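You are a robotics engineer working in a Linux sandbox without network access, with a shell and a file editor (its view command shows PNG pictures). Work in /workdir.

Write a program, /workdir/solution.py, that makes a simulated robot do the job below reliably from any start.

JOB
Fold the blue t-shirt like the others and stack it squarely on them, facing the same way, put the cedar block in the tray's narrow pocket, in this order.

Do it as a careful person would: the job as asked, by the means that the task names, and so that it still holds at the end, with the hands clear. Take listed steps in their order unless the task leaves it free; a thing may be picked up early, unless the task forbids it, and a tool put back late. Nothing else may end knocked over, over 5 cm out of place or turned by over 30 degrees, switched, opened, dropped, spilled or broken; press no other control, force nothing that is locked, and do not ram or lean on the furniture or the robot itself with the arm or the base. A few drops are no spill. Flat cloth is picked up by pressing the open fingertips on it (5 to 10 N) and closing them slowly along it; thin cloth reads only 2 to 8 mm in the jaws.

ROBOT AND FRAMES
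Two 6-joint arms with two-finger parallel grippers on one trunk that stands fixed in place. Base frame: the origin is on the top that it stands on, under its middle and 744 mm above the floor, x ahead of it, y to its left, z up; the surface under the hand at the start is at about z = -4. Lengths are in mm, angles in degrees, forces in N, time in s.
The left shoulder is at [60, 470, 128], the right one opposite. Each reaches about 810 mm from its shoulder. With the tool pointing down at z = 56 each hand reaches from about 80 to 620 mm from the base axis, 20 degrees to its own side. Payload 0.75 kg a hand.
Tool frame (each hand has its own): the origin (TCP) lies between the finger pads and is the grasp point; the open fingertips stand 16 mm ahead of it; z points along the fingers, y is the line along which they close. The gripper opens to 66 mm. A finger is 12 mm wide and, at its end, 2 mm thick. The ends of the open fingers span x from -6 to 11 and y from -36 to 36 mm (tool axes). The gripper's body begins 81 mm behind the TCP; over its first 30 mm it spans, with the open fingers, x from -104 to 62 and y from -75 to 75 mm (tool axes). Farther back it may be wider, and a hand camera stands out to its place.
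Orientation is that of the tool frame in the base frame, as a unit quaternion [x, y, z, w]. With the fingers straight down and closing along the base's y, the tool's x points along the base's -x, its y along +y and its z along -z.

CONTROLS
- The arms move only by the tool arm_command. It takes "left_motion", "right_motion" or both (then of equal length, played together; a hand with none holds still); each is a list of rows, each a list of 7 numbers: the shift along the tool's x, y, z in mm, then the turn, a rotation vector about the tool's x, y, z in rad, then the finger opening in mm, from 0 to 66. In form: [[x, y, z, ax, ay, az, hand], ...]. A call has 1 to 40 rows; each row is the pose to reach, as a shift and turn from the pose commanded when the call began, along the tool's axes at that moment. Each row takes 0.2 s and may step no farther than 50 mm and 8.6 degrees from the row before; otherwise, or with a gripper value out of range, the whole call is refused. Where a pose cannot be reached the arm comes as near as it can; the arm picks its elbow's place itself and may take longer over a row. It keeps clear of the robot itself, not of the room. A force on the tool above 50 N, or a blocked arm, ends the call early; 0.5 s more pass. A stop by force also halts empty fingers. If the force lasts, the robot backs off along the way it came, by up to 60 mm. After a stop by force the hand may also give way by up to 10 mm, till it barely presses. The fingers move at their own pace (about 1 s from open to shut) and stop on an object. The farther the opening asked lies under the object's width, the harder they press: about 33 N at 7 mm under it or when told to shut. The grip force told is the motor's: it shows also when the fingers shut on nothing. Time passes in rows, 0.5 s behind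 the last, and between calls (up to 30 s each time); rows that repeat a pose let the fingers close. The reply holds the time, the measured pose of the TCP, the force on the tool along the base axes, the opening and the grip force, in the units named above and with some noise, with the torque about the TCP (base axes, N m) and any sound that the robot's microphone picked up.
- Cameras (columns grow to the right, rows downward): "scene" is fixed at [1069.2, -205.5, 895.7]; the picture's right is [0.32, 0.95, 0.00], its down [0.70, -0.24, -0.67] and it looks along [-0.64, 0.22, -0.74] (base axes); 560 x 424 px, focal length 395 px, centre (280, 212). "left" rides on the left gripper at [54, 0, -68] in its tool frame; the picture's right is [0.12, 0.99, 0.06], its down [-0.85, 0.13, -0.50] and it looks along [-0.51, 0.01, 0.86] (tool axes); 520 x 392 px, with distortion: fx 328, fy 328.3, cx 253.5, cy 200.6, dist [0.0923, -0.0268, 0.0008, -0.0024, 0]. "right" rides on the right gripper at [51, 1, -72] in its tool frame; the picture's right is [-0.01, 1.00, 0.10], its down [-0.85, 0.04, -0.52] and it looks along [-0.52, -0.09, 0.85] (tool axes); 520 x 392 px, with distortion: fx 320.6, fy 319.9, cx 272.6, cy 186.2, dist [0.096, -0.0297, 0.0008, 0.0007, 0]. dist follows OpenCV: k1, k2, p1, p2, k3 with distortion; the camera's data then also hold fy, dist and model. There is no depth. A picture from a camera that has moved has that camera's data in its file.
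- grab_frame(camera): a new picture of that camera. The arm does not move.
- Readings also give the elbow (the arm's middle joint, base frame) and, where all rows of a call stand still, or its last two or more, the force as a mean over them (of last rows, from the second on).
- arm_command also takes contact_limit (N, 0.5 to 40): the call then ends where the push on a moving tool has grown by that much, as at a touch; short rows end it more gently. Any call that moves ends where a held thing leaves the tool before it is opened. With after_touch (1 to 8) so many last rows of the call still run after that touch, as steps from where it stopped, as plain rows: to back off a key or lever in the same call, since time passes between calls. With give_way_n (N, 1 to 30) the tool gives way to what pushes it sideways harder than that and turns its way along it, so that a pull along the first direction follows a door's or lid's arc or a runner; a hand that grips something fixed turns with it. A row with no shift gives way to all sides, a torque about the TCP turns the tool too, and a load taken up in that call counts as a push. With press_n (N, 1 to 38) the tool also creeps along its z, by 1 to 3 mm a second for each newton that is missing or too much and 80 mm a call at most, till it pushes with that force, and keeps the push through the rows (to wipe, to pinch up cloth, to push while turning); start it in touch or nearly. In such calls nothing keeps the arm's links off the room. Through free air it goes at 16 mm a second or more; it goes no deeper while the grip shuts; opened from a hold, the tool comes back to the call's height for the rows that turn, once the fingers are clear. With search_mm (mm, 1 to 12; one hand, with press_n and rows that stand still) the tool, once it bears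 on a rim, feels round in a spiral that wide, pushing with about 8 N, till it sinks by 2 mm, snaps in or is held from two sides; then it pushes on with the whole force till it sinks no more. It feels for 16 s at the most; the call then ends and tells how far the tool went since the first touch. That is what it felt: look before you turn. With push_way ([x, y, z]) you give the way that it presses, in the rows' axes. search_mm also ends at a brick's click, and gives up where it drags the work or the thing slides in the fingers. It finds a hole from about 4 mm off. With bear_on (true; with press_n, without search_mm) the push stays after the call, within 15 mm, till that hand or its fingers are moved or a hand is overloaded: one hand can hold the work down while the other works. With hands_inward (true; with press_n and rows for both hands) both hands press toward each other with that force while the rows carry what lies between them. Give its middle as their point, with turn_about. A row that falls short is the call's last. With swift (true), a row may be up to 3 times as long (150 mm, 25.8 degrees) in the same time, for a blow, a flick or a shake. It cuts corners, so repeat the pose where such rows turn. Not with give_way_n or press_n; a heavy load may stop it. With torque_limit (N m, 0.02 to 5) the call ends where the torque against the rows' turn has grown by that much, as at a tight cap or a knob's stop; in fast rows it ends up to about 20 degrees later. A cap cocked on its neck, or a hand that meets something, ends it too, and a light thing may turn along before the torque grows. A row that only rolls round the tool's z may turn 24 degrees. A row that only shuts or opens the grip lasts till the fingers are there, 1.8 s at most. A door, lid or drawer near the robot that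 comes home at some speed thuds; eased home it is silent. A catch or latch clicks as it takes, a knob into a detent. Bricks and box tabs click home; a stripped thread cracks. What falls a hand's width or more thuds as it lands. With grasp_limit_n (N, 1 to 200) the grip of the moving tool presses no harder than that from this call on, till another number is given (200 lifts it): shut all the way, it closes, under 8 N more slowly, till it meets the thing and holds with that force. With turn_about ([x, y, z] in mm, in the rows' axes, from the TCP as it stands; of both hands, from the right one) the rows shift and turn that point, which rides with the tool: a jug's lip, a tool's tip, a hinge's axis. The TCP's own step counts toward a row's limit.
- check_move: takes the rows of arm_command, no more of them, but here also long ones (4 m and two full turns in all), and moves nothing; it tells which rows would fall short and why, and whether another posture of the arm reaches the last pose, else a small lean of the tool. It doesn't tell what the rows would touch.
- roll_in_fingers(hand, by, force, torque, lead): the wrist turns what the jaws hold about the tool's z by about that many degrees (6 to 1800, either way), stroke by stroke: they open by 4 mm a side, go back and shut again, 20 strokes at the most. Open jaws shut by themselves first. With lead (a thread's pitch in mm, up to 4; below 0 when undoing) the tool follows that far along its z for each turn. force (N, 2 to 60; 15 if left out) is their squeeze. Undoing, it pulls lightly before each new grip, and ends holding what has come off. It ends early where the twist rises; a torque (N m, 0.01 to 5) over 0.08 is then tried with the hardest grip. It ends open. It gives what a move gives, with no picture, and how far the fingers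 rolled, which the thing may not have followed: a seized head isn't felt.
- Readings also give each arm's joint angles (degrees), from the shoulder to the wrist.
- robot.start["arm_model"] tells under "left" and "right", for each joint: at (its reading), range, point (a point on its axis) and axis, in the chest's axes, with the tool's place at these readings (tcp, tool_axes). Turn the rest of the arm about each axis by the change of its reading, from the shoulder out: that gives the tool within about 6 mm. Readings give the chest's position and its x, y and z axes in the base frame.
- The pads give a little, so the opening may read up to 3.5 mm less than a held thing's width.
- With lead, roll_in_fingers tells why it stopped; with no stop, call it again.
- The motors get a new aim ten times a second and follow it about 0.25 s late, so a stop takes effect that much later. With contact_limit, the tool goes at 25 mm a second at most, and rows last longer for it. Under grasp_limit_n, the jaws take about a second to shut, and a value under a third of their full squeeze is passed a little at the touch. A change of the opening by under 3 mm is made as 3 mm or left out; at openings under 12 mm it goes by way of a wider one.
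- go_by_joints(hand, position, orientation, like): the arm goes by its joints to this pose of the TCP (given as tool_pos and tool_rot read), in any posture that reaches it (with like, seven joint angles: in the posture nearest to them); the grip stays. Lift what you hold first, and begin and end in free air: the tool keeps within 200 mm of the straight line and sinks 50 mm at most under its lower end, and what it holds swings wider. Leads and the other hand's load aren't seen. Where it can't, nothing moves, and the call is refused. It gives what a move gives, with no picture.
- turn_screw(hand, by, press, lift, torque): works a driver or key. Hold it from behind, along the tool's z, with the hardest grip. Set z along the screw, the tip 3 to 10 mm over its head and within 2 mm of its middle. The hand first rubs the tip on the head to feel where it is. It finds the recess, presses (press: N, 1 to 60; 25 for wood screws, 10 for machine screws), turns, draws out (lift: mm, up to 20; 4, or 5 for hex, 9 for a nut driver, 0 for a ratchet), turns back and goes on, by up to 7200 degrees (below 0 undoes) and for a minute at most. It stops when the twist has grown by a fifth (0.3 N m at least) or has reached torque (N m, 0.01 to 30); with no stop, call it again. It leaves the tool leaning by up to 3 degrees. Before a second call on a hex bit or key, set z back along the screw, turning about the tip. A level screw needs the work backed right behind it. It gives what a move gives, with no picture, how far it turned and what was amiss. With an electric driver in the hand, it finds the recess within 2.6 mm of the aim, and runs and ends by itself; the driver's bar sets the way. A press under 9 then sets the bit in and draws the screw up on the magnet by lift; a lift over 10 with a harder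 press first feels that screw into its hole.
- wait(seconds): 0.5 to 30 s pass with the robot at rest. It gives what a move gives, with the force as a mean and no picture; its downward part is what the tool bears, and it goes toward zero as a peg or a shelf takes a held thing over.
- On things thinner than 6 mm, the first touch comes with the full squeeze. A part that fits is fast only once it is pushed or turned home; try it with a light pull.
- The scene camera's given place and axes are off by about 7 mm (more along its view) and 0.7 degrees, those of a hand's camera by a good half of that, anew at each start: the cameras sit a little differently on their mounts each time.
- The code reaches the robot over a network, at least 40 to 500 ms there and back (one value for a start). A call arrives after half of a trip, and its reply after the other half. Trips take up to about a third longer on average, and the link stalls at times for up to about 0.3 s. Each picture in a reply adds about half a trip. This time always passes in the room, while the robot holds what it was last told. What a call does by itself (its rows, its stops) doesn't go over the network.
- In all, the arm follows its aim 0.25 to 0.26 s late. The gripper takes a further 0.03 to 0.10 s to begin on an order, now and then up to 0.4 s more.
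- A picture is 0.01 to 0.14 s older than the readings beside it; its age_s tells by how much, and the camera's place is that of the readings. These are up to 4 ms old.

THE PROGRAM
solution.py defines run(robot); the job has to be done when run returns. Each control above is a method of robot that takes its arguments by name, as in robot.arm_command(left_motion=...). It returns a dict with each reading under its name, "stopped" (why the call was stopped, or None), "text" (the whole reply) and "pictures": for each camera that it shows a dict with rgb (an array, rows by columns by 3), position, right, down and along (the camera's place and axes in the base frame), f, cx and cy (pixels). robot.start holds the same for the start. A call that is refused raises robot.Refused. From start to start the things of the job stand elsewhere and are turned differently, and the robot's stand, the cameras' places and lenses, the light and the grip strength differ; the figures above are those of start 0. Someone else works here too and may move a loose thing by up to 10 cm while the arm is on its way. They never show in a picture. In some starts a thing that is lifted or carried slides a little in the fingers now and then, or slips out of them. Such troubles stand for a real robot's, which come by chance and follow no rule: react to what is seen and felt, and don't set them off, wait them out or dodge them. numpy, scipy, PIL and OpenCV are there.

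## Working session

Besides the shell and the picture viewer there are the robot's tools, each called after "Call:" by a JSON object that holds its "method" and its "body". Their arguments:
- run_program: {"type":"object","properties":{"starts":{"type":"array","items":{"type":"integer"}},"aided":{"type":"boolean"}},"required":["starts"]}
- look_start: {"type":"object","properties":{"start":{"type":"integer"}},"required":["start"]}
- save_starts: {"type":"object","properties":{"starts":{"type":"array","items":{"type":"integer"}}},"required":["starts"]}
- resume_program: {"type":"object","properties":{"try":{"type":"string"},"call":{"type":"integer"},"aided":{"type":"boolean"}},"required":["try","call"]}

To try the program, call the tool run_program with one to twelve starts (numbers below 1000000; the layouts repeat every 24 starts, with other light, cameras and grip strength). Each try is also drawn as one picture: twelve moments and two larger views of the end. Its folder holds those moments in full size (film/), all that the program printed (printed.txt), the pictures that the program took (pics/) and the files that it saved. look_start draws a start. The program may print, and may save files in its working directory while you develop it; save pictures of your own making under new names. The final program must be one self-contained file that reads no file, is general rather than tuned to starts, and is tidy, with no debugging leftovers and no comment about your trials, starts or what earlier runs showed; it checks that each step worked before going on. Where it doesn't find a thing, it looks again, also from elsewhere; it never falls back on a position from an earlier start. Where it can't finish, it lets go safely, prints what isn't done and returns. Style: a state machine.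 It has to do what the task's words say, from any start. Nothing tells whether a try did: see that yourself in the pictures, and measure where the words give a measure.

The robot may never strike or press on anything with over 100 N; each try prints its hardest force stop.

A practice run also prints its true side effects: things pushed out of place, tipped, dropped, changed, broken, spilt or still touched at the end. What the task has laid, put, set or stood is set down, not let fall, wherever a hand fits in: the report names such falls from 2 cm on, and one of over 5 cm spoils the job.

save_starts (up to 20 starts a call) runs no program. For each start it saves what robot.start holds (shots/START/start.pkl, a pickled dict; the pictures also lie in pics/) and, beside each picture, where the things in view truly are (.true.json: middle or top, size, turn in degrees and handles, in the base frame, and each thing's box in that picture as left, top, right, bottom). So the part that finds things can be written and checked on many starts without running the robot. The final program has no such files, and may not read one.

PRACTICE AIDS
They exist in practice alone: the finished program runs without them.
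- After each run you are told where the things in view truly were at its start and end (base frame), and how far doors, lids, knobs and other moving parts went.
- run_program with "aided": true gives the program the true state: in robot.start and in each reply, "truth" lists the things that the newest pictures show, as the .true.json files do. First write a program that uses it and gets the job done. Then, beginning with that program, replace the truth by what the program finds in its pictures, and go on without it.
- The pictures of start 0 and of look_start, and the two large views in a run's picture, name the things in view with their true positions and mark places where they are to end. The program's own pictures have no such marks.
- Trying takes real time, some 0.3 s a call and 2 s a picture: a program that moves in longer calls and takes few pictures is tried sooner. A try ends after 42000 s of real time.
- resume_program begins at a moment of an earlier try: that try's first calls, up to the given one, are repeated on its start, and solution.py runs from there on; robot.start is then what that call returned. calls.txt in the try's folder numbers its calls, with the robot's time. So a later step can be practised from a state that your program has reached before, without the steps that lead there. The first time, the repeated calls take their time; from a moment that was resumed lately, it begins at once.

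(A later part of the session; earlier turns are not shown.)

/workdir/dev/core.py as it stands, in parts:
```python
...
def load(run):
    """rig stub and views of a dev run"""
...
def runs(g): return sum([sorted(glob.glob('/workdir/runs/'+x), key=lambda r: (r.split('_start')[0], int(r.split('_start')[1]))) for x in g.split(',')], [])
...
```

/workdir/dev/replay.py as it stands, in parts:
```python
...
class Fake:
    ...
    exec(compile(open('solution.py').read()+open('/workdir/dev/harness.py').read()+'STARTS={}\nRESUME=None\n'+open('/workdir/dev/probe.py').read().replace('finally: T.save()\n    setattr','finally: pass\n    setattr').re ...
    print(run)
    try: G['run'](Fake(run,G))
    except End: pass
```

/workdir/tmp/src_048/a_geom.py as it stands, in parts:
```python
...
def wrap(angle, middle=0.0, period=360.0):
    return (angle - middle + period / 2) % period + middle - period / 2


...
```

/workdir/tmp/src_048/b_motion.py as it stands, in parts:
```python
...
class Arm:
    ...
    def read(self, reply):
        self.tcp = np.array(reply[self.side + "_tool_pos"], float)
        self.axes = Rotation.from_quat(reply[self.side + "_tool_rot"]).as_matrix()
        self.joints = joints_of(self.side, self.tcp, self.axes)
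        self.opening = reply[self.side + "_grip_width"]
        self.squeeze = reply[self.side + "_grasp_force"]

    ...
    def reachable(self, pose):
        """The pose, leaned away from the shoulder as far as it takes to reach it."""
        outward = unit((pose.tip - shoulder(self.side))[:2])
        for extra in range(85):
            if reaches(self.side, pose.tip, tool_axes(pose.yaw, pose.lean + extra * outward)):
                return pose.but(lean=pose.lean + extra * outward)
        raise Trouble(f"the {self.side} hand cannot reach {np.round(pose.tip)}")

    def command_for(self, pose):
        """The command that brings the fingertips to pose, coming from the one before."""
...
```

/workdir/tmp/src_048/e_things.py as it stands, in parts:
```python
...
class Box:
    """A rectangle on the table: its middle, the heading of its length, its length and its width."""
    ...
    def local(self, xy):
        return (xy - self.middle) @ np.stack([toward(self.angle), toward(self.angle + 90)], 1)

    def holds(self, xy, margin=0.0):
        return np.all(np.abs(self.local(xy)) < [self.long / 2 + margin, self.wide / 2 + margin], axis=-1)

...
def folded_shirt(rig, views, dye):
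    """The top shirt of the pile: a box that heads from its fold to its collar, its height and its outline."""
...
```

```bash
cd /workdir && cat dev/g7.py; cat dev/build.py; grep -n "TRAY\|WALL" src/e_things.py | head -20; grep -A1 "fetch_tray rows\|return_tray rows" runs/047_start131/dev.txt | grep -v "^--" | cut -c1-200 | tail -70; grep -l "left the tool" runs/0[34]*/printed.txt
```

```text
def survey(self):
    self.see_tray(); return 'fetch_tray'
Job.survey = survey
Job.stack = lambda s: 'return_tray'
#!/usr/bin/env python3
"""build.py experiment [run mark]"""
import sys,glob,pickle,base64,os
os.chdir('/workdir')
if not os.path.exists('tmp/starts.pkl'):
    pickle.dump({round(float(pickle.load(open(f,'rb'))['pictures']['scene']['position'][0]),1):int(f.split('/')[1]) for f in glob.glob('shots/*/start.pkl')},open('tmp/starts.pkl','wb'))
out=''.join(open(f).read() for f in sorted(glob.glob('src/[a-y]_*.py')))+open('dev/harness.py').read()
out+=f"STARTS = {pickle.load(open('tmp/starts.pkl','rb'))}\n"
if len(sys.argv)>2:
    run=glob.glob('runs/'+sys.argv[2])[0]; m=pickle.load(open(run+'/log.pkl','rb'))['marks'][sys.argv[3]]
    out+=f"RESUME = pickle.loads(base64.b64decode({base64.b64encode(pickle.dumps(m))!r}))\n"; print('resume',run,m['n'])
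else: out+="RESUME = None\n"
for e in sys.argv[1].split(','): out+=open(f'dev/{e}.py').read()
open('solution.py','w').write(out); compile(out,'solution.py','exec')
3:TRAY_LONG, TRAY_WIDE, TRAY_HIGH, TRAY_FLOOR = 316.0, 235.0, 15.0, 5.0
4:POCKET_SHARE, WALL_SHARE = 0.198, 0.0155
78:    grid, z = Grid(pocket.middle - 140, pocket.middle + 140, 1.0), rig.table + TRAY_FLOOR
142:        grey, seen = view.from_above(grid, rig.table + TRAY_HIGH, np.log(view.rgb.mean(2) + 6.0), free)
177:    fits = [fit_tray(rig, views, Box(*guess, TRAY_LONG, TRAY_WIDE), np.arange(-15, 16), 45, np.arange(0.88, 1.12, 0.01))
[86] fetch_tray rows=8 t=111.5 real=185   
    r [ 330.5 -411.2    8.2] d=[ 0.5 -2.1  2. ] yaw=0 lean=[0. 0.] F=[-4.1, -2.8, -2.8] w=9.5 g=32.9
[87] fetch_tray rows=8 t=113.6 real=194   
    r [ 331.6 -414.     8.4] d=[ 1.6 -5.   2.2] yaw=0 lean=[0. 0.] F=[-3.1, -4.3, -2.1] w=7.0 g=32.8
[88] fetch_tray rows=8 t=115.8 real=205   
    r [ 331.4 -412.7    8.3] d=[ 1.4 -3.6  2.1] yaw=0 lean=[0. 0.] F=[-4.5, -3.4, -1.7] w=5.2 g=33.0
[89] fetch_tray rows=5 t=117.8 real=209   
    r [ 331.6 -406.9  114.9] d=[1.6 2.2 2. ] yaw=0 lean=[0. 0.] F=[-0.7, 2.2, -2.7] w=30.0 g=0.0
[90] fetch_tray rows=1 t=118.6 real=209   
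    l [329.1 439.9 249.5] d=[-0.9 -0.1 -3.4] yaw=-20 lean=[0. 0.] F=[-4.7, -1.3, -2.5] w=66.0 g=0.1
[91] fetch_tray rows=8 t=120.8 real=211   
    r [ 255.6 -171.2  292.8] d=[-3.1 -2.5 -0.1] yaw=-45 lean=[0. 0.] F=[-2.0, -5.5, -4.1] w=66.0 g=0.1
[93] fetch_tray rows=9 t=123.2 real=213   
    r [ 237.3 -274.6  292.3] d=[ 2.  -0.1 -0.6] yaw=20 lean=[0. 0.] F=[2.3, 4.4, 2.9] w=66.0 g=0.1
[95] fetch_tray rows=10 t=125.9 real=215   
    r [ 330.8 -340.7  293.5] d=[0.8 0.1 0.6] yaw=90 lean=[0. 0.] F=[-3.3, -0.8, -3.9] w=66.0 g=0.1
[97] fetch_tray rows=7 t=128.0 real=217   
    r [ 405.7 -306.9  292.7] d=[-1.5 -2.1 -0.1] yaw=140 lean=[0. 0.] F=[-5.4, -2.6, -5.2] w=66.0 g=0.0
[99] return_tray rows=1 t=131.3 real=223   
    l [330.6 440.1 252.3] d=[ 0.6  0.1 -0.6] yaw=-20 lean=[0. 0.] F=[-4.0, -0.5, -3.4] w=66.0 g=0.0
[100] return_tray rows=25 t=136.9 real=226   
    r [ 271.7 -170.5  295.5] d=[1.  2.4 2.6] yaw=-45 lean=[0. 0.] F=[-3.5, -4.3, -4.7] w=66.0 g=0.0
[102] return_tray rows=9 t=139.3 real=229   
    r [ 247.1 -278.6  292. ] d=[-0.1  0.1 -0.9] yaw=20 lean=[0. 0.] F=[2.0, 3.5, 3.3] w=66.0 g=0.0
[104] return_tray rows=10 t=142.0 real=231   
    r [ 342.6 -345.8  292.2] d=[ 0.7 -0.8 -0.7] yaw=90 lean=[0. 0.] F=[-3.0, -1.7, -2.8] w=66.0 g=0.1
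[106] return_tray rows=7 t=144.1 real=233   
    r [ 419.3 -310.4  292.9] d=[ 0.1 -1.4 -0. ] yaw=140 lean=[0. 0.] F=[-6.1, -2.8, -4.3] w=66.0 g=0.1
[117] return_tray rows=21 t=152.0 real=242   
    r [ 336.9 -413.1   91.9] d=[-2.1  0.1 -1. ] yaw=-1 lean=[0. 0.] F=[0.1, -0.7, 2.1] w=66.0 g=0.0
[119] return_tray rows=3 t=153.3 real=244   
    r [ 342.  -421.7   22.3] d=[-1.8 -0.3 -0.6] yaw=-1 lean=[0. 0.] F=[1.0, 0.2, 2.6] w=36.0 g=0.2
[120] return_tray rows=3 t=155.3 real=247   
    r [ 342.4 -416.    -1.1] d=[-1.4  5.3 -2. ] yaw=-1 lean=[0. 0.] F=[0.8, 4.0, 1.8] w=5.0 g=32.9
[121] return_tray rows=6 t=157.1 real=255   
    r [ 283.1 -441.8    4.7] d=[-0.1 -2.9 -0.2] yaw=-43 lean=[0. 0.] F=[2.9, -0.1, -4.9] w=11.2 g=33.7
[123] return_tray rows=8 t=159.4 real=265   
    r [ 283.3 -438.2    3.9] d=[ 0.   0.7 -1. ] yaw=-43 lean=[0. 0.] F=[3.5, 2.8, -5.0] w=8.9 g=32.6
[124] return_tray rows=6 t=161.1 real=274   
    r [ 244.7 -395.7    4. ] d=[-2.4 -2.2 -1.2] yaw=-84 lean=[0. 0.] F=[1.1, 1.9, -4.5] w=16.8 g=32.9
[127] return_tray rows=8 t=163.4 real=286   
    r [ 251.9 -392.8    5.3] d=[4.8 0.7 0.4] yaw=-84 lean=[0. 0.] F=[3.7, 2.5, -3.0] w=13.2 g=33.0
[128] return_tray rows=8 t=165.6 real=296   
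    r [ 250.4 -392.6    6.7] d=[3.3 0.9 1.8] yaw=-84 lean=[0. 0.] F=[4.9, 2.4, -3.5] w=10.6 g=32.7
[129] return_tray rows=8 t=167.8 real=305   
    r [ 253.3 -393.6    7.5] d=[ 6.2 -0.1  2.6] yaw=-84 lean=[0. 0.] F=[6.2, 2.4, -2.1] w=8.6 g=32.3
[130] return_tray rows=8 t=170.0 real=315   
    r [ 242.9 -367.4    7.4] d=[5.1 3.3 2.5] yaw=-122 lean=[0. 0.] F=[3.2, 6.2, 1.0] w=16.9 g=33.5
[132] return_tray rows=8 t=172.3 real=326   
    r [ 243.6 -372.2    6. ] d=[ 5.8 -1.5  1.1] yaw=-122 lean=[0. 0.] F=[5.2, 2.6, -2.3] w=13.8 g=32.5
[133] return_tray rows=8 t=174.5 real=336   
    r [ 242.9 -373.7    6.8] d=[ 5.1 -3.   1.9] yaw=-122 lean=[0. 0.] F=[5.2, 1.8, -2.1] w=11.0 g=32.8
[134] return_tray rows=8 t=176.7 real=345   
    r [ 243.4 -371.8    7.4] d=[ 5.6 -1.1  2.5] yaw=-122 lean=[0. 0.] F=[5.5, 2.4, -2.1] w=8.9 g=33.1
[135] return_tray rows=8 t=178.9 real=356   
    r [ 244.8 -372.7    7.1] d=[ 6.9 -2.   2.2] yaw=-122 lean=[0. 0.] F=[6.3, 1.7, -3.6] w=7.4 g=33.7
[136] return_tray rows=8 t=181.1 real=365   
    r [ 244.6 -373.7    7.4] d=[ 6.7 -3.   2.5] yaw=-122 lean=[0. 0.] F=[7.3, 0.4, -1.9] w=5.8 g=32.4
[137] return_tray rows=8 t=183.2 real=374   
    r [ 245.7 -373.9    7.7] d=[ 7.8 -3.2  2.9] yaw=-122 lean=[0. 0.] F=[5.3, -0.5, -2.3] w=5.2 g=32.9
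[138] return_tray rows=5 t=185.2 real=378   
    r [ 240.2 -372.4  113.4] d=[ 2.4 -1.7  0.5] yaw=-122 lean=[0. 0.] F=[-0.1, 1.0, -2.2] w=30.1 g=0.0
[139] return_tray rows=1 t=186.0 real=378   
    l [330.7 440.3 252.4] d=[ 0.7  0.3 -0.5] yaw=-20 lean=[0. 0.] F=[-1.7, -0.5, -3.0] w=66.0 g=0.1
[140] return_tray rows=6 t=187.8 real=380   
    r [ 364.4 -362.2  293.3] d=[ 0.2 -2.1  0.4] yaw=-80 lean=[0. 0.] F=[-5.2, -0.5, -2.9] w=65.6 g=0.1
[142] return_tray rows=11 t=190.6 real=383   
    r [ 280.3 -460.3  293.6] d=[-0.6 -0.9  0.7] yaw=0 lean=[0. 0.] F=[3.1, 1.3, 2.3] w=65.6 g=0.2
[144] return_tray rows=12 t=193.7 real=386   
    r [ 382.4 -560.3  294.3] d=[ 0.7 -0.1  1.4] yaw=90 lean=[0. 0.] F=[-4.8, 1.3, -3.1] w=65.6 g=0.2
runs/037_start104/printed.txt
runs/037_start110/printed.txt
runs/037_start114/printed.txt
runs/037_start119/printed.txt
runs/037_start22/printed.txt
runs/037_start97/printed.txt
runs/048_start3016/printed.txt
runs/048_start3018/printed.txt
runs/048_start3020/printed.txt
runs/048_start3022/printed.txt
runs/048_start3023/printed.txt
```

```bash
cd /workdir && python3 - <<'E'
p='dev/replay.py'
s=open(p).read()
s=s.replace("""    print(run)
    try: G['run'](Fake(run,G))""","""    print(run); F=Fake(run,G)
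    def slide(rig,tray,goal,hold):
        while F.calls[F.n+2][3]!='grab_frame': F.n+=1; rig.robot.n+=1
        a=rig.right; a.pose=a.reachable(G['own_side'](rig,'right',*G['REST'])); a.command=a.command_for(a.pose)
    G['slide_tray']=slide
    try: G['run'](F)""")
open(p,'w').write(s)
E
(python3 dev/replay.py '048_start301[2-7]' > tmp/r1.txt 2>&1 &) ; timeout 570 python3 dev/replay.py '048_start30[12][8901]' > tmp/r2.txt 2>&1; cat tmp/r1.txt tmp/r2.txt; cat dev/packs.py
```

```text
/workdir/runs/048_start3018
Done.
/workdir/runs/048_start3019
Done.
/workdir/runs/048_start3020
Done.
/workdir/runs/048_start3021
Done.
"""packs.py runs : the package from the scene camera and from above"""
from core import *
ims=[]
for run in runs(sys.argv[1]):
    rig,V,L=load(run)
    if 'check_stack' not in L['marks']: continue
    P=Box(**L['marks']['check_stack']['extra']['pile'])
    W=[v for v in V if v.label=='check_stack']
    g=Grid(P.middle-150,P.middle+150,1.0); im=mosaic(W,g,rig.table+62); line(im,g,P.corners()); text(im,run.split('start')[1]); ims.append(im)
    S=[v for v in V if v.camera=='scene']
    if S:
        v=S[-1]; u=np.ravel(v.pixels(at(P.middle,rig.table+50)[None])).astype(int)
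        ims.append(cv2.resize(np.ascontiguousarray(v.rgb[u[1]-65:u[1]+65,u[0]-65:u[0]+65,::-1]).astype(np.uint8),(300,300),interpolation=cv2.INTER_CUBIC))
show(ims,6)
```

```bash
cd /workdir && timeout 570 python3 dev/replay.py '048_start302[23]' ; sleep 20; cat tmp/r1.txt; pgrep -f replay.py
```

```text
/workdir/runs/048_start3022
Done.
/workdir/runs/048_start3023
Done.
/workdir/runs/048_start3012
Done.
/workdir/runs/048_start3013
Done.
/workdir/runs/048_start3014
Done.
/workdir/runs/048_start3015
Done.
/workdir/runs/048_start3016
Done.
/workdir/runs/048_start3017
park_block: the cedar block is not in sight
Done.
```

```bash
cd /workdir/dev && sed -i 's/show(ims,6)/show(ims,4)/' packs.py && python3 packs.py '048_*'; cat geo.py; grep -n "park_block" -A3 ../runs/048_start3017/dev.txt | grep "~\|!!\|==" | head -20
```

```text
from core import *
R=[]
for d in glob.glob('/workdir/shots/*'):
    n=int(d.split('/')[-1]); T=vis.truth(n); f=lambda k:next((t for t in T.values() if k in t['name']),None)
    b,c,p,t=f('blue'),f('cedar'),f('pocket'),f('bamboo')
    sl=np.array(b['own_corners'][2][:2]); m=np.array(b['centre'][:2]); S=shoulder('left')[:2]; SR=shoulder('right')[:2]
    pp=np.array((p.get('centre') or p.get('top'))[:2]) if p else np.zeros(2)
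    cc=np.array(c['centre'][:2]) if c else S
    R.append((n%24,n,length(sl-S),heading(sl-m),heading(sl-S),length(cc-S),length(cc-m),*pp,length(pp-SR),p['yaw']-90 if p else 0))
R=np.array(sorted(R)).round().astype(int)
if len(sys.argv)>1:
    for r in R:
        if str(r[0]) in sys.argv[1:]: print(r)
else:
  for k in range(24):
    r=R[R[:,0]==k]; print(k,len(r),' '.join(f'{a}..{b}' for a,b in zip(r.min(0)[2:],r.max(0)[2:])))
64:== park_block 54
68-    ~ find_block Box([420.4 389.6] 76.0° 39x29)
73-    ~ block_near Box([422.1 390.5] 76.0° 39x28)
76-    ~ block_near Box([421.9 390.4] 74.1° 39x29)
77-    ~ crowding 0.0
82-    ~ block_near TROUBLE the cedar block is not in sight
83:!! TROUBLE park_block the cedar block is not in sight
92:== park_block+ 69
96-    ~ find_block Box([441.3 470.9] 74.1° 39x29)
101-    ~ block_near Box([443.2 471.2] 72.5° 39x29)
104-    ~ block_near Box([442.9 471.4] 73.3° 39x28)
105-    ~ crowding 0.0
110-    ~ block_near Box([443.5 471.8] 74.1° 38x28)
123-    ~ block_near Box([135.8 -87.7] 7.6° 39x28)
126-== draw_out 88
```

View /workdir/tmp/v.png

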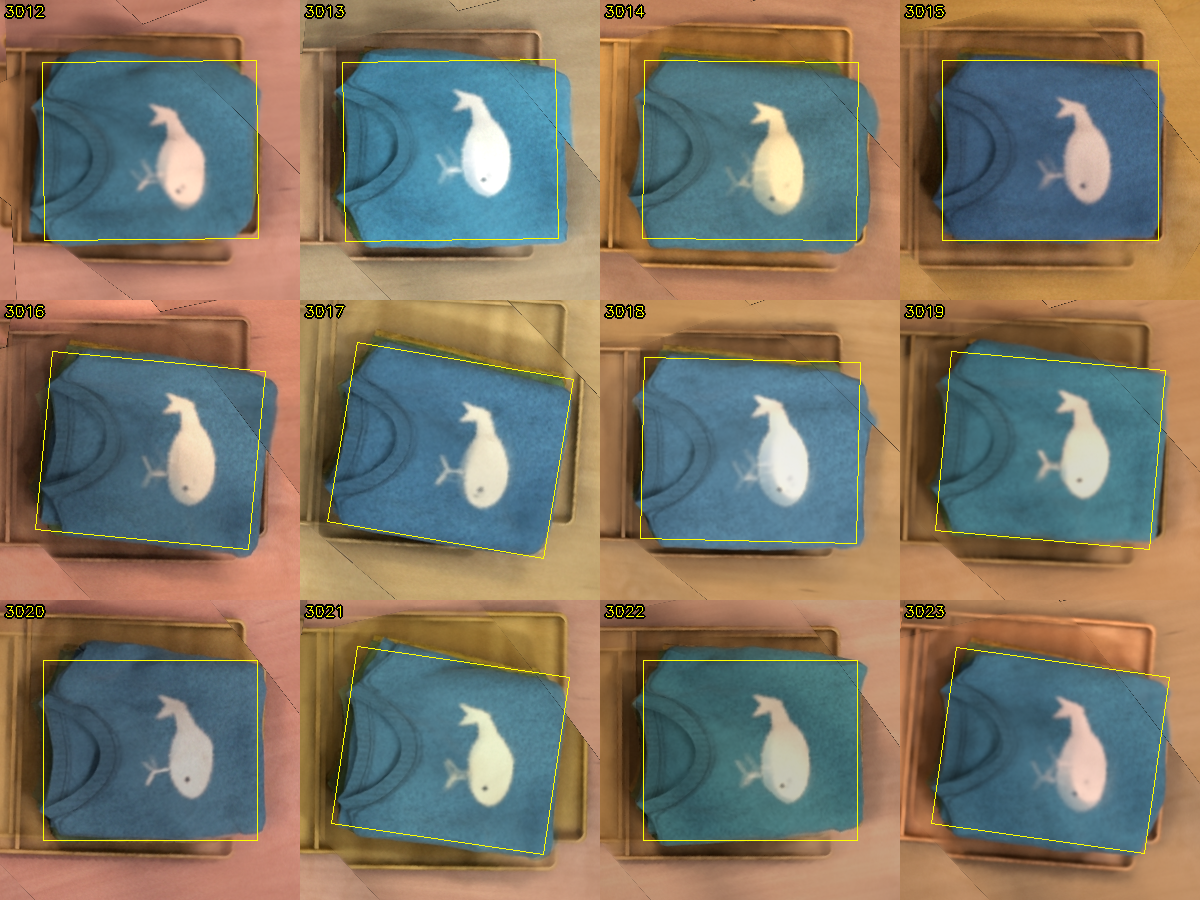

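```bash
cd /workdir/dev && cat > measure.py <<'E'
"""measure.py runs : the package against the pile, from the program's own last views"""
from core import *
for run in runs(sys.argv[1]):
    rig,V,L=load(run)
    if 'check_stack' not in L['marks']: print(run,'no stack'); continue
    P=Box(**L['marks']['check_stack']['extra']['pile'])
    top,h,o=folded_shirt(rig,[v for v in V if v.label=='check_stack'],'blue')
    m=P.local(top.middle); d=np.array([top.long-P.long,top.wide-P.wide])
    out=next(k for k in range(60) if top.holds(o.rim,k).all())
    print(run.split('start')[1],f'size {top.long:.0f}x{top.wide:.0f} pile {P.long:.0f}x{P.wide:.0f} off',m.round(),'worst edge',(abs(m)+abs(d)/2).round(),f'turn {wrap(top.angle-P.angle):.1f} sticks out {out} h {h:.0f}')
E
python3 measure.py '048_*'
```

```text
3012 size 202x171 pile 214x178 off [4. 2.] worst edge [10.  6.] turn -3.9 sticks out 4 h 74
3013 size 212x183 pile 213x179 off [-8. -1.] worst edge [9. 3.] turn -1.7 sticks out 7 h 74
3014 size 216x167 pile 213x178 off [-7.  4.] worst edge [ 8. 10.] turn -1.5 sticks out 5 h 82
3015 size 210x173 pile 216x180 off [-3. -1.] worst edge [6. 4.] turn -2.1 sticks out 6 h 70
3016 size 213x178 pile 214x179 off [-7. -0.] worst edge [8. 1.] turn -1.4 sticks out 6 h 74
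3017 size 210x167 pile 219x182 off [-4.  1.] worst edge [8. 8.] turn -2.6 sticks out 4 h 70
3018 size 210x166 pile 216x181 off [-7.  4.] worst edge [10. 11.] turn -1.1 sticks out 5 h 78
3019 size 213x182 pile 215x180 off [-5. -6.] worst edge [6. 7.] turn -0.9 sticks out 6 h 64
3020 size 215x187 pile 214x180 off [-9. -9.] worst edge [ 9. 12.] turn -3.6 sticks out 5 h 66
3021 size 208x183 pile 214x179 off [-8.  2.] worst edge [11.  4.] turn -1.2 sticks out 7 h 68
3022 size 212x177 pile 214x180 off [-5. -6.] worst edge [6. 8.] turn -1.3 sticks out 5 h 70
3023 size 203x167 pile 216x179 off [-5.  2.] worst edge [11.  8.] turn 1.7 sticks out 5 h 80
```

Call:
{"method": "run_program", "body": {"starts": [3000,3001,3002,3003,3004,3005,3006,3007,3008,3009,3010,3011]}}

```text
start 3000: the program ran to its end; ended at 393 s after 261 calls; force stops 0; side effects: none; picture: runs/050_start3000/film.png
truly, at the start (base frame, mm): blue whale t-shirt middle [613.0, 427.0, 26.0], its own corners (two of the hem, then the upper outer ends) [[581.0, 417.0, 4.0], [606.0, 409.0, -3.0], [667.0, 338.0, -3.0], [591.0, 528.0, -3.0]], the middle of its top edge [658.0, 442.0, -3.0], 21% lying open; cedar block middle [403.0, 456.0, 7.0], turned -170.0 degrees; tray's narrow pocket top [443.0, -392.0, 1.0], turned 113.0 degrees
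truly, at the end (base frame, mm): blue whale t-shirt middle [620.0, -334.0, 48.0], its own corners (two of the hem, then the upper outer ends) [[540.0, -413.0, 41.0], [505.0, -338.0, 42.0], [603.0, -374.0, 52.0], [587.0, -293.0, 39.0]], the middle of its top edge [530.0, -387.0, 48.0], 27% lying open; cedar block middle [451.0, -394.0, 12.0], turned 116.0 degrees; tray's narrow pocket top [446.0, -391.0, 1.0], turned 116.0 degrees; bamboo wardrobe tray middle [558.0, -336.0, 4.0], turned 116.0 degrees; folded green t-shirt middle [613.0, -336.0, 28.0]; folded yellow t-shirt middle [593.0, -321.0, 10.0]
Done.

start 3001: the program ran to its end; ended at 393 s after 263 calls; force stops 0; side effects: none; picture: runs/050_start3001/film.png
truly, at the start (base frame, mm): blue whale t-shirt middle [586.0, 343.0, 25.0], its own corners (two of the hem, then the upper outer ends) [[553.0, 335.0, 3.0], [578.0, 326.0, -4.0], [637.0, 253.0, -5.0], [567.0, 445.0, -4.0]], the middle of its top edge [631.0, 357.0, -4.0], 21% lying open; cedar block middle [399.0, 393.0, 6.0], turned -162.0 degrees; tray's narrow pocket top [235.0, -319.0, -1.0], turned 88.0 degrees; folded green t-shirt middle [395.0, -324.0, 29.0]; folded yellow t-shirt middle [397.0, -322.0, 9.0]; bamboo wardrobe tray middle [361.0, -322.0, 2.0], turned 88.0 degrees
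truly, at the end (base frame, mm): blue whale t-shirt middle [419.0, -306.0, 50.0], its own corners (two of the hem, then the upper outer ends) [[315.0, -354.0, 40.0], [348.0, -261.0, 45.0], [389.0, -344.0, 47.0], [384.0, -273.0, 37.0]], the middle of its top edge [308.0, -317.0, 49.0], 26% lying open; cedar block middle [247.0, -312.0, 11.0], turned 92.0 degrees; tray's narrow pocket top [246.0, -309.0, -1.0], turned 92.0 degrees; folded green t-shirt middle [411.0, -306.0, 27.0]; bamboo wardrobe tray middle [372.0, -306.0, 2.0], turned 92.0 degrees; folded yellow t-shirt middle [413.0, -303.0, 9.0]
Done.

start 3002: the program ran to its end; ended at 474 s after 265 calls; force stops 0; side effects: none; picture: runs/050_start3002/film.png
truly, at the start (base frame, mm): blue whale t-shirt middle [549.0, 512.0, 26.0], its own corners (two of the hem, then the upper outer ends) [[520.0, 495.0, 4.0], [546.0, 493.0, -3.0], [621.0, 436.0, -4.0], [507.0, 606.0, -3.0]], the middle of its top edge [590.0, 536.0, -3.0], 21% lying open; cedar block middle [386.0, 394.0, 5.0], turned 167.0 degrees; tray's narrow pocket top [393.0, -342.0, 0.0], turned 98.0 degrees; folded green t-shirt middle [551.0, -321.0, 30.0]; bamboo wardrobe tray middle [517.0, -325.0, 3.0], turned 98.0 degrees; folded yellow t-shirt middle [553.0, -318.0, 10.0]
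truly, at the end (base frame, mm): blue whale t-shirt middle [567.0, -316.0, 49.0], its own corners (two of the hem, then the upper outer ends) [[454.0, -361.0, 41.0], [477.0, -276.0, 39.0], [542.0, -330.0, 59.0], [562.0, -280.0, 40.0]], the middle of its top edge [463.0, -334.0, 48.0], 26% lying open; cedar block middle [399.0, -335.0, 10.0], turned 94.0 degrees; tray's narrow pocket top [397.0, -336.0, 0.0], turned 98.0 degrees; bamboo wardrobe tray middle [521.0, -318.0, 3.0], turned 98.0 degrees; folded green t-shirt middle [560.0, -317.0, 28.0]; folded yellow t-shirt middle [562.0, -314.0, 9.0]
Done.

start 3003: the program ran to its end; ended at 516 s after 374 calls; force stops 0; side effects: none; picture: runs/050_start3003/film.png
truly, at the start (base frame, mm): blue whale t-shirt middle [405.0, 506.0, 22.0], its own corners (two of the hem, then the upper outer ends) [[376.0, 488.0, 0.0], [403.0, 487.0, -7.0], [480.0, 434.0, -7.0], [356.0, 597.0, -7.0]], the middle of its top edge [444.0, 532.0, -7.0], 22% lying open; cedar block middle [215.0, 395.0, 3.0], turned -7.0 degrees; tray's narrow pocket top [382.0, -286.0, -3.0], turned 67.0 degrees; folded green t-shirt middle [525.0, -346.0, 26.0]; bamboo wardrobe tray middle [495.0, -333.0, 0.0], turned 67.0 degrees; folded yellow t-shirt middle [528.0, -345.0, 6.0]
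truly, at the end (base frame, mm): blue whale t-shirt middle [542.0, -354.0, 46.0], its own corners (two of the hem, then the upper outer ends) [[430.0, -339.0, 37.0], [475.0, -247.0, 44.0], [510.0, -358.0, 49.0], [538.0, -303.0, 33.0]], the middle of its top edge [442.0, -323.0, 45.0], 28% lying open; cedar block middle [391.0, -285.0, 7.0], turned -113.0 degrees; tray's narrow pocket top [390.0, -285.0, -3.0], turned 68.0 degrees; folded green t-shirt middle [534.0, -348.0, 24.0]; bamboo wardrobe tray middle [503.0, -331.0, 0.0], turned 68.0 degrees; folded yellow t-shirt middle [537.0, -347.0, 6.0]
fetch_tray: a move ended early: stopped in row 8 (right hand): the held thing left the tool; the commanded pose is now the measured one
fetch_tray: a move ended early: stopped in row 5 (right hand): the held thing left the tool; the commanded pose is now the measured one
return_tray: a move ended early: stopped in row 8 (right hand): the held thing left the tool; the commanded pose is now the measured one
return_tray: a move ended early: stopped in row 7 (right hand): the held thing left the tool; the commanded pose is now the measured one
Done.

start 3004: the program ran to its end; ended at 364 s after 248 calls; force stops 0; side effects: none; picture: runs/050_start3004/film.png
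truly, at the start (base frame, mm): blue whale t-shirt middle [507.0, 362.0, 27.0], its own corners (two of the hem, then the upper outer ends) [[475.0, 353.0, 5.0], [500.0, 344.0, -2.0], [559.0, 271.0, -2.0], [488.0, 464.0, -2.0]], the middle of its top edge [553.0, 375.0, -2.0], 21% lying open; cedar block middle [326.0, 426.0, 7.0], turned -29.0 degrees; tray's narrow pocket top [164.0, -270.0, 1.0], turned 86.0 degrees; folded green t-shirt middle [321.0, -283.0, 31.0]; folded yellow t-shirt middle [323.0, -280.0, 11.0]; bamboo wardrobe tray middle [288.0, -279.0, 4.0], turned 86.0 degrees
truly, at the end (base frame, mm): blue whale t-shirt middle [340.0, -281.0, 52.0], its own corners (two of the hem, then the upper outer ends) [[234.0, -297.0, 43.0], [249.0, -252.0, 42.0], [295.0, -326.0, 51.0], [325.0, -229.0, 40.0]], the middle of its top edge [229.0, -274.0, 47.0], 27% lying open; cedar block middle [171.0, -272.0, 12.0], turned 87.0 degrees; tray's narrow pocket top [171.0, -271.0, 1.0], turned 86.0 degrees; folded green t-shirt middle [328.0, -282.0, 30.0]; folded yellow t-shirt middle [330.0, -280.0, 11.0]; bamboo wardrobe tray middle [294.0, -279.0, 4.0], turned 86.0 degrees
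Done.

start 3005: the program ran to its end; ended at 451 s after 272 calls; force stops 0; side effects: none; picture: runs/050_start3005/film.png
truly, at the start (base frame, mm): blue whale t-shirt middle [446.0, 331.0, 29.0], its own corners (two of the hem, then the upper outer ends) [[418.0, 311.0, 7.0], [445.0, 312.0, 0.0], [525.0, 263.0, 0.0], [394.0, 420.0, 0.0]], the middle of its top edge [484.0, 359.0, 0.0], 21% lying open; cedar block middle [347.0, 244.0, 9.0], turned -105.0 degrees; tray's narrow pocket top [310.0, -286.0, 3.0], turned 52.0 degrees; folded green t-shirt middle [423.0, -377.0, 33.0]; folded yellow t-shirt middle [426.0, -376.0, 13.0]; bamboo wardrobe tray middle [402.0, -358.0, 6.0], turned 52.0 degrees
truly, at the end (base frame, mm): blue whale t-shirt middle [448.0, -375.0, 53.0], its own corners (two of the hem, then the upper outer ends) [[346.0, -342.0, 44.0], [383.0, -302.0, 44.0], [416.0, -386.0, 53.0], [458.0, -326.0, 42.0]], the middle of its top edge [356.0, -317.0, 49.0], 28% lying open; cedar block middle [318.0, -288.0, 13.0], turned 52.0 degrees; tray's narrow pocket top [316.0, -285.0, 3.0], turned 53.0 degrees; folded green t-shirt middle [435.0, -371.0, 31.0]; folded yellow t-shirt middle [436.0, -372.0, 13.0]; bamboo wardrobe tray middle [410.0, -355.0, 6.0], turned 53.0 degrees
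return_tray: a move ended early: stopped in row 7 (right hand): the held thing left the tool; the commanded pose is now the measured one
Done.

start 3006: the program ran to its end; ended at 389 s after 263 calls; force stops 0; side effects: none; picture: runs/050_start3006/film.png
truly, at the start (base frame, mm): blue whale t-shirt middle [384.0, 557.0, 27.0], its own corners (two of the hem, then the upper outer ends) [[360.0, 533.0, 5.0], [386.0, 538.0, -2.0], [474.0, 505.0, -2.0], [316.0, 635.0, -2.0]], the middle of its top edge [416.0, 591.0, -1.0], 21% lying open; cedar block middle [208.0, 496.0, 7.0], turned -57.0 degrees; tray's narrow pocket top [372.0, -263.0, 2.0], turned 106.0 degrees; bamboo wardrobe tray middle [499.0, -227.0, 5.0], turned 106.0 degrees; folded green t-shirt middle [533.0, -218.0, 32.0]; folded yellow t-shirt middle [534.0, -215.0, 12.0]
truly, at the end (base frame, mm): blue whale t-shirt middle [550.0, -215.0, 52.0], its own corners (two of the hem, then the upper outer ends) [[457.0, -268.0, 43.0], [447.0, -204.0, 43.0], [528.0, -258.0, 53.0], [525.0, -179.0, 42.0]], the middle of its top edge [444.0, -241.0, 50.0], 25% lying open; cedar block middle [379.0, -261.0, 13.0], turned 106.0 degrees; tray's narrow pocket top [379.0, -259.0, 2.0], turned 107.0 degrees; bamboo wardrobe tray middle [505.0, -220.0, 5.0], turned 107.0 degrees; folded green t-shirt middle [538.0, -211.0, 30.0]; folded yellow t-shirt middle [540.0, -208.0, 11.0]
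Done.

start 3007: the program ran to its end; ended at 393 s after 256 calls; force stops 0; side effects: none; picture: runs/050_start3007/film.png
truly, at the start (base frame, mm): blue whale t-shirt middle [611.0, 355.0, 28.0], its own corners (two of the hem, then the upper outer ends) [[582.0, 336.0, 6.0], [609.0, 335.0, -1.0], [688.0, 285.0, -2.0], [560.0, 445.0, -1.0]], the middle of its top edge [649.0, 382.0, -1.0], 21% lying open; cedar block middle [449.0, 430.0, 8.0], turned 146.0 degrees; tray's narrow pocket top [327.0, -396.0, 2.0], turned 88.0 degrees; folded green t-shirt middle [478.0, -402.0, 32.0]; bamboo wardrobe tray middle [446.0, -400.0, 5.0], turned 88.0 degrees; folded yellow t-shirt middle [480.0, -399.0, 12.0]
truly, at the end (base frame, mm): blue whale t-shirt middle [498.0, -397.0, 52.0], its own corners (two of the hem, then the upper outer ends) [[395.0, -441.0, 43.0], [407.0, -351.0, 45.0], [461.0, -416.0, 47.0], [473.0, -364.0, 40.0]], the middle of its top edge [386.0, -400.0, 49.0], 29% lying open; cedar block middle [335.0, -396.0, 12.0], turned -90.0 degrees; tray's narrow pocket top [333.0, -395.0, 2.0], turned 90.0 degrees; folded green t-shirt middle [484.0, -398.0, 30.0]; bamboo wardrobe tray middle [452.0, -395.0, 5.0], turned 90.0 degrees; folded yellow t-shirt middle [486.0, -395.0, 11.0]
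Done.

start 3008: the program ran to its end; ended at 441 s after 266 calls; force stops 0; side effects: none; picture: runs/050_start3008/film.png
truly, at the start (base frame, mm): blue whale t-shirt middle [427.0, 371.0, 25.0], its own corners (two of the hem, then the upper outer ends) [[393.0, 370.0, 3.0], [416.0, 356.0, -4.0], [457.0, 272.0, -4.0], [430.0, 475.0, -4.0]], the middle of its top edge [474.0, 375.0, -4.0], 21% lying open; cedar block middle [335.0, 411.0, 5.0], turned -22.0 degrees; tray's narrow pocket top [336.0, -322.0, 0.0], turned 80.0 degrees; folded green t-shirt middle [495.0, -352.0, 29.0]; bamboo wardrobe tray middle [462.0, -345.0, 3.0], turned 80.0 degrees; folded yellow t-shirt middle [498.0, -350.0, 9.0]
truly, at the end (base frame, mm): blue whale t-shirt middle [524.0, -357.0, 51.0], its own corners (two of the hem, then the upper outer ends) [[440.0, -352.0, 47.0], [440.0, -319.0, 42.0], [478.0, -380.0, 49.0], [521.0, -310.0, 38.0]], the middle of its top edge [402.0, -339.0, 42.0], 28% lying open; cedar block middle [347.0, -317.0, 10.0], turned -100.0 degrees; tray's narrow pocket top [344.0, -316.0, 0.0], turned 81.0 degrees; folded green t-shirt middle [506.0, -345.0, 28.0]; bamboo wardrobe tray middle [469.0, -337.0, 3.0], turned 81.0 degrees; folded yellow t-shirt middle [509.0, -343.0, 9.0]
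Done.

start 3009: the program ran to its end; ended at 442 s after 262 calls; force stops 0; side effects: none; picture: runs/050_start3009/film.png
truly, at the start (base frame, mm): blue whale t-shirt middle [418.0, 425.0, 23.0], its own corners (two of the hem, then the upper outer ends) [[387.0, 411.0, 1.0], [413.0, 406.0, -6.0], [482.0, 343.0, -6.0], [384.0, 522.0, -6.0]], the middle of its top edge [460.0, 445.0, -6.0], 22% lying open; cedar block middle [249.0, 303.0, 5.0], turned 10.0 degrees; tray's narrow pocket top [234.0, -342.0, -2.0], turned 92.0 degrees; folded green t-shirt middle [399.0, -339.0, 27.0]; folded yellow t-shirt middle [401.0, -336.0, 8.0]; bamboo wardrobe tray middle [364.0, -339.0, 1.0], turned 92.0 degrees
truly, at the end (base frame, mm): blue whale t-shirt middle [411.0, -334.0, 48.0], its own corners (two of the hem, then the upper outer ends) [[316.0, -348.0, 39.0], [325.0, -286.0, 39.0], [375.0, -356.0, 53.0], [392.0, -288.0, 35.0]], the middle of its top edge [295.0, -341.0, 39.0], 28% lying open; cedar block middle [236.0, -342.0, 10.0], turned -86.0 degrees; folded green t-shirt middle [405.0, -337.0, 26.0]; folded yellow t-shirt middle [407.0, -335.0, 7.0]; bamboo wardrobe tray middle [368.0, -329.0, 1.0], turned 95.0 degrees
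Done.

start 3010: the program ran to its end; ended at 416 s after 319 calls; force stops 0; side effects: none; picture: runs/050_start3010/film.png
truly, at the start (base frame, mm): blue whale t-shirt middle [275.0, 383.0, 21.0], its own corners (two of the hem, then the upper outer ends) [[243.0, 374.0, -2.0], [268.0, 365.0, -9.0], [327.0, 292.0, -9.0], [256.0, 484.0, -8.0]], the middle of its top edge [320.0, 396.0, -8.0], 21% lying open; cedar block middle [118.0, 346.0, 1.0], turned 148.0 degrees; tray's narrow pocket top [310.0, -428.0, -5.0], turned 113.0 degrees; folded green t-shirt middle [453.0, -367.0, 25.0]; bamboo wardrobe tray middle [422.0, -379.0, -2.0], turned 113.0 degrees; folded yellow t-shirt middle [454.0, -364.0, 5.0]
truly, at the end (base frame, mm): blue whale t-shirt middle [476.0, -367.0, 47.0], its own corners (two of the hem, then the upper outer ends) [[391.0, -392.0, 36.0], [398.0, -378.0, 39.0], [447.0, -417.0, 45.0], [438.0, -333.0, 34.0]], the middle of its top edge [365.0, -404.0, 39.0], 27% lying open; cedar block middle [320.0, -424.0, 6.0], turned 114.0 degrees; tray's narrow pocket top [319.0, -426.0, -5.0], turned 114.0 degrees; folded green t-shirt middle [464.0, -365.0, 23.0]; bamboo wardrobe tray middle [430.0, -375.0, -2.0], turned 114.0 degrees; folded yellow t-shirt middle [465.0, -362.0, 4.0]
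return_tray: a move ended early: stopped in row 6 (right hand): the held thing left the tool; the commanded pose is now the measured one
Done.

start 3011: the program ran to its end; ended at 411 s after 294 calls; force stops 0; side effects: none; picture: runs/050_start3011/film.png
truly, at the start (base frame, mm): blue whale t-shirt middle [621.0, 252.0, 22.0], its own corners (two of the hem, then the upper outer ends) [[588.0, 245.0, 0.0], [613.0, 235.0, -7.0], [668.0, 159.0, -7.0], [607.0, 355.0, -6.0]], the middle of its top edge [667.0, 264.0, -6.0], 21% lying open; cedar block middle [421.0, 310.0, 4.0], turned 159.0 degrees; tray's narrow pocket top [263.0, -390.0, -3.0], turned 59.0 degrees
truly, at the end (base frame, mm): blue whale t-shirt middle [431.0, -479.0, 47.0], its own corners (two of the hem, then the upper outer ends) [[311.0, -448.0, 38.0], [376.0, -409.0, 38.0], [394.0, -491.0, 46.0], [433.0, -437.0, 36.0]], the middle of its top edge [335.0, -428.0, 45.0], 28% lying open; cedar block middle [269.0, -386.0, 9.0], turned 151.0 degrees; tray's narrow pocket top [271.0, -385.0, -3.0], turned 61.0 degrees; folded green t-shirt middle [421.0, -471.0, 25.0]; bamboo wardrobe tray middle [389.0, -450.0, 0.0], turned 61.0 degrees; folded yellow t-shirt middle [423.0, -470.0, 6.0]
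place_block: the block does not lie where it was seen
Done.
```

Call:
{"method": "save_starts", "body": {"starts": [3000,3001,3002,3003,3004,3005,3006,3007,3008,3009,3010,3011]}}

```text
shots/3000: start.pkl, pics/000_scene.true.json, pics/000_right.true.json, pics/000_left.true.json
shots/3001: start.pkl, pics/000_scene.true.json, pics/000_right.true.json, pics/000_left.true.json
shots/3002: start.pkl, pics/000_scene.true.json, pics/000_right.true.json, pics/000_left.true.json
shots/3003: start.pkl, pics/000_scene.true.json, pics/000_right.true.json, pics/000_left.true.json
shots/3004: start.pkl, pics/000_scene.true.json, pics/000_right.true.json, pics/000_left.true.json
shots/3005: start.pkl, pics/000_scene.true.json, pics/000_right.true.json, pics/000_left.true.json
shots/3006: start.pkl, pics/000_scene.true.json, pics/000_right.true.json, pics/000_left.true.json
shots/3007: start.pkl, pics/000_scene.true.json, pics/000_right.true.json, pics/000_left.true.json
shots/3008: start.pkl, pics/000_scene.true.json, pics/000_right.true.json, pics/000_left.true.json
shots/3009: start.pkl, pics/000_scene.true.json, pics/000_right.true.json, pics/000_left.true.json
shots/3010: start.pkl, pics/000_scene.true.json, pics/000_right.true.json, pics/000_left.true.json
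shots/3011: start.pkl, pics/000_scene.true.json, pics/000_right.true.json, pics/000_left.true.json
```

View /workdir/runs/050_start3000/film.png

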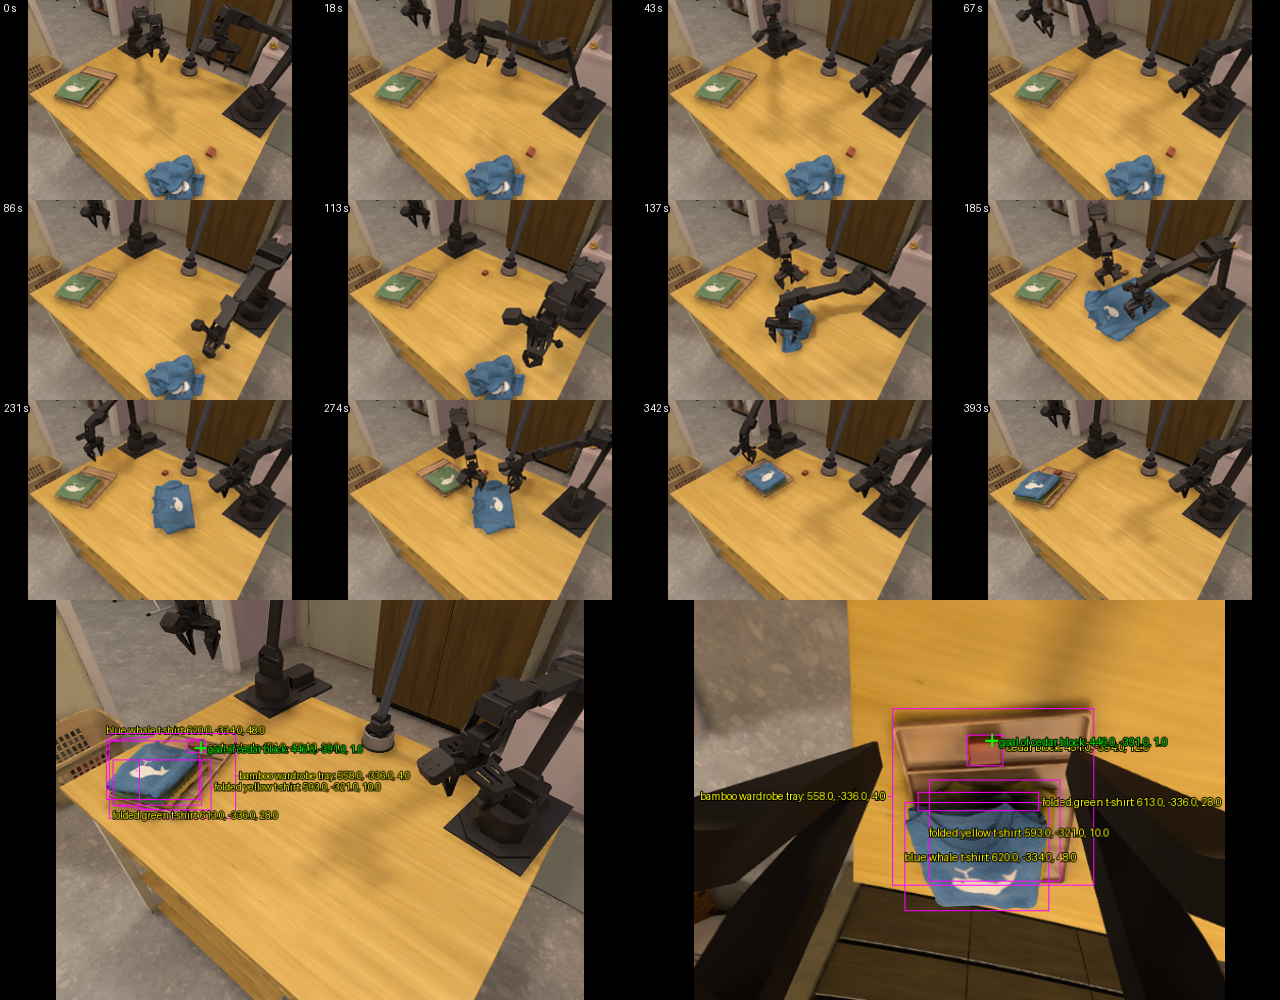

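```bash
cd /workdir && ls runs | tail -30; cmp solution.py runs/050_start3000/solution.py && echo same
```

```text
046_start2003
046_start22
047_start1020
047_start117
047_start131
047_start2003
048_start3012
048_start3013
048_start3014
048_start3015
048_start3016
048_start3017
048_start3018
048_start3019
048_start3020
048_start3021
048_start3022
048_start3023
050_start3000
050_start3001
050_start3002
050_start3003
050_start3004
050_start3005
050_start3006
050_start3007
050_start3008
050_start3009
050_start3010
050_start3011
same
```

```bash
cd /workdir && (nohup python3 dev/replay.py '050_start300[0-5]' > tmp/r1.txt 2>&1 &) ; (nohup sh -c "python3 dev/replay.py '050_start300[6-9]'; python3 dev/replay.py '050_start301*'" > tmp/r2.txt 2>&1 &); python3 - <<'E'
import json,glob,cv2,numpy as np
for f in glob.glob('shots/3000/pics/*.true.json'):
    d=json.load(open(f)); print(f,[(t['name'],t.get('centre') or t.get('top')) for t in (d if isinstance(d,list) else d['things'])])
ims=[]
for f in sorted(glob.glob('runs/050_start3000/film/*.png')):
    im=cv2.imread(f); c=cv2.resize(im[110:250,40:290],None,fx=1.7,fy=1.7,interpolation=cv2.INTER_CUBIC); cv2.putText(c,f.split('_')[-1],(4,16),0,.5,(0,255,255),1); ims.append(c)
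cv2.imwrite('tmp/v2.png',np.vstack([np.hstack(ims[i:i+3]) for i in range(0,12,3)]))
E
```

```text
shots/3000/pics/000_scene.true.json [('blue whale t-shirt', [613.0, 427.0, 26.0]), ('cedar block', [403.0, 456.0, 7.0]), ("tray's narrow pocket", [443.0, -392.0, 1.0])]
shots/3000/pics/000_right.true.json [('blue whale t-shirt', [613.0, 427.0, 26.0]), ('cedar block', [403.0, 456.0, 7.0]), ("tray's narrow pocket", [443.0, -392.0, 1.0])]
shots/3000/pics/000_left.true.json [('blue whale t-shirt', [613.0, 427.0, 26.0]), ('cedar block', [403.0, 456.0, 7.0]), ("tray's narrow pocket", [443.0, -392.0, 1.0])]
```

View /workdir/tmp/v2.png

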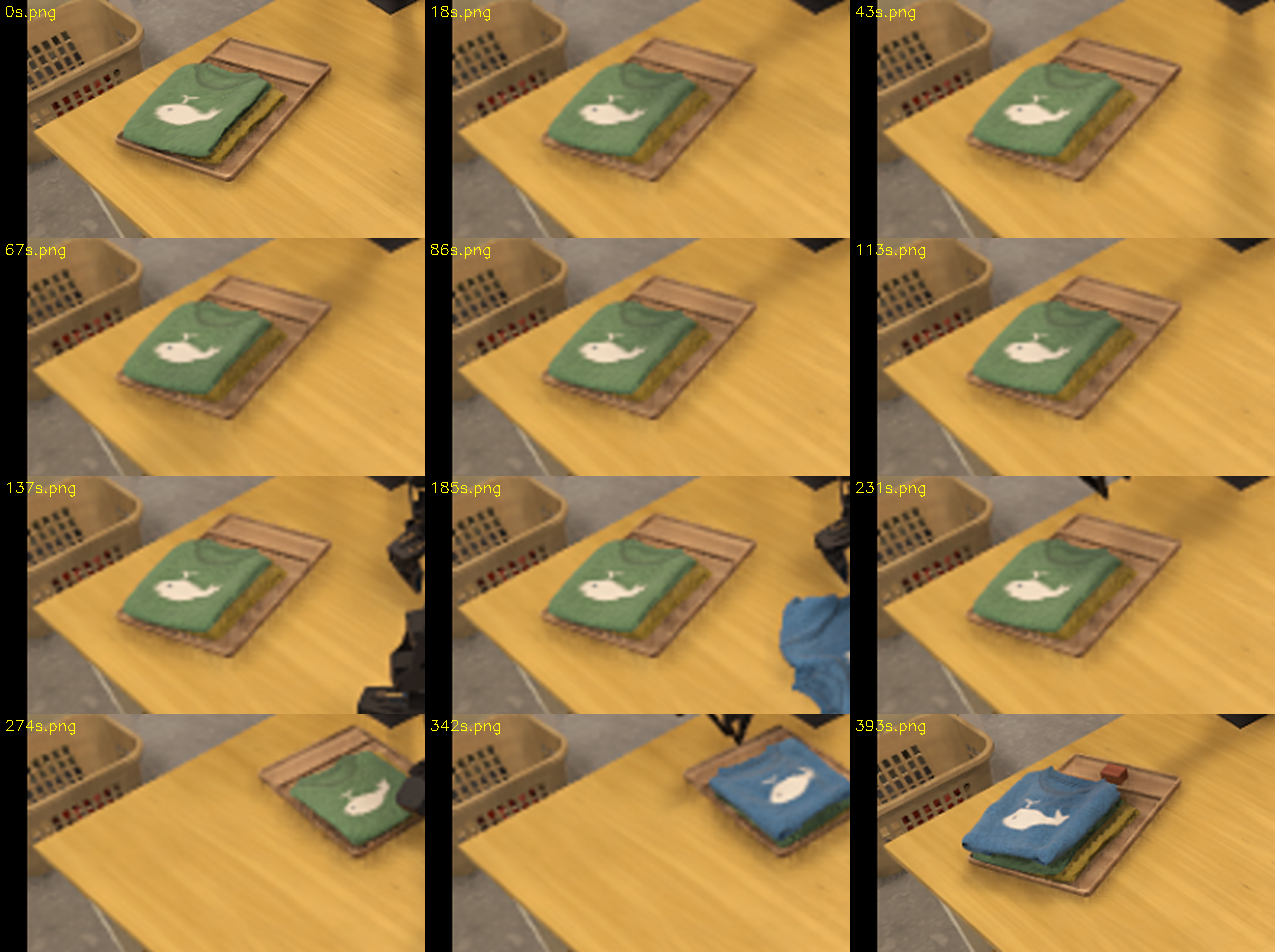

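```bash
cd /workdir && python3 - <<'E'
import json,glob,numpy as np,pickle
R=[]
def off(T):
    g=next((t for t in T if 'green' in t['name']),None); y=next((t for t in T if 'yellow' in t['name']),None)
    if g and y: return np.subtract(g['centre'],y['centre'])
for d in glob.glob('shots/*'):
    n=int(d.split('/')[1])
    for f in glob.glob(d+'/pics/*.true.json')[:1]:
        D=json.load(open(f)); o=off(D if isinstance(D,list) else D['things'])
        if o is not None: R.append((n%24,n,*o,np.hypot(*o[:2])))
R=np.array(sorted(R)); print(len(R),sorted(set(R[:,0].astype(int).tolist()))); print(R[R[:,-1]>5].round())
for r in sorted(glob.glob('runs/0[34]*/log.pkl')):
    n=int(r.split('start')[1].split('/')[0])
    if n%24: continue
    try: L=pickle.load(open(r,'rb'))
    except Exception as e: print(r,e); continue
    O=[(v['label'],off(v['truth'])) for v in L['views'] if v.get('truth') and off(v['truth']) is not None]
    if O: print(r,O[0],O[-1])
E
cat tmp/r1.txt tmp/r2.txt
```

```text
51 [0, 1, 2, 3, 4, 5, 6, 7, 8, 9, 10, 13, 15, 16, 17, 19, 20, 21, 22, 23]
[[   0.    0.   18.  -15.   20.   23.]
 [   0. 1992.   18.  -15.   20.   23.]
 [   0. 2016.   18.  -15.   20.   23.]
 [   0. 2040.   18.  -15.   20.   23.]
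 [   0. 2112.   18.  -15.   20.   23.]]
runs/033_start0/log.pkl ('gauge', array([ 18., -15.,  20.])) ('place_block', array([ 19., -16.,  18.]))
runs/041_start120/log.pkl ('gauge', array([ 18., -15.,  20.])) ('place_block', array([ 20., -14.,  17.]))
```

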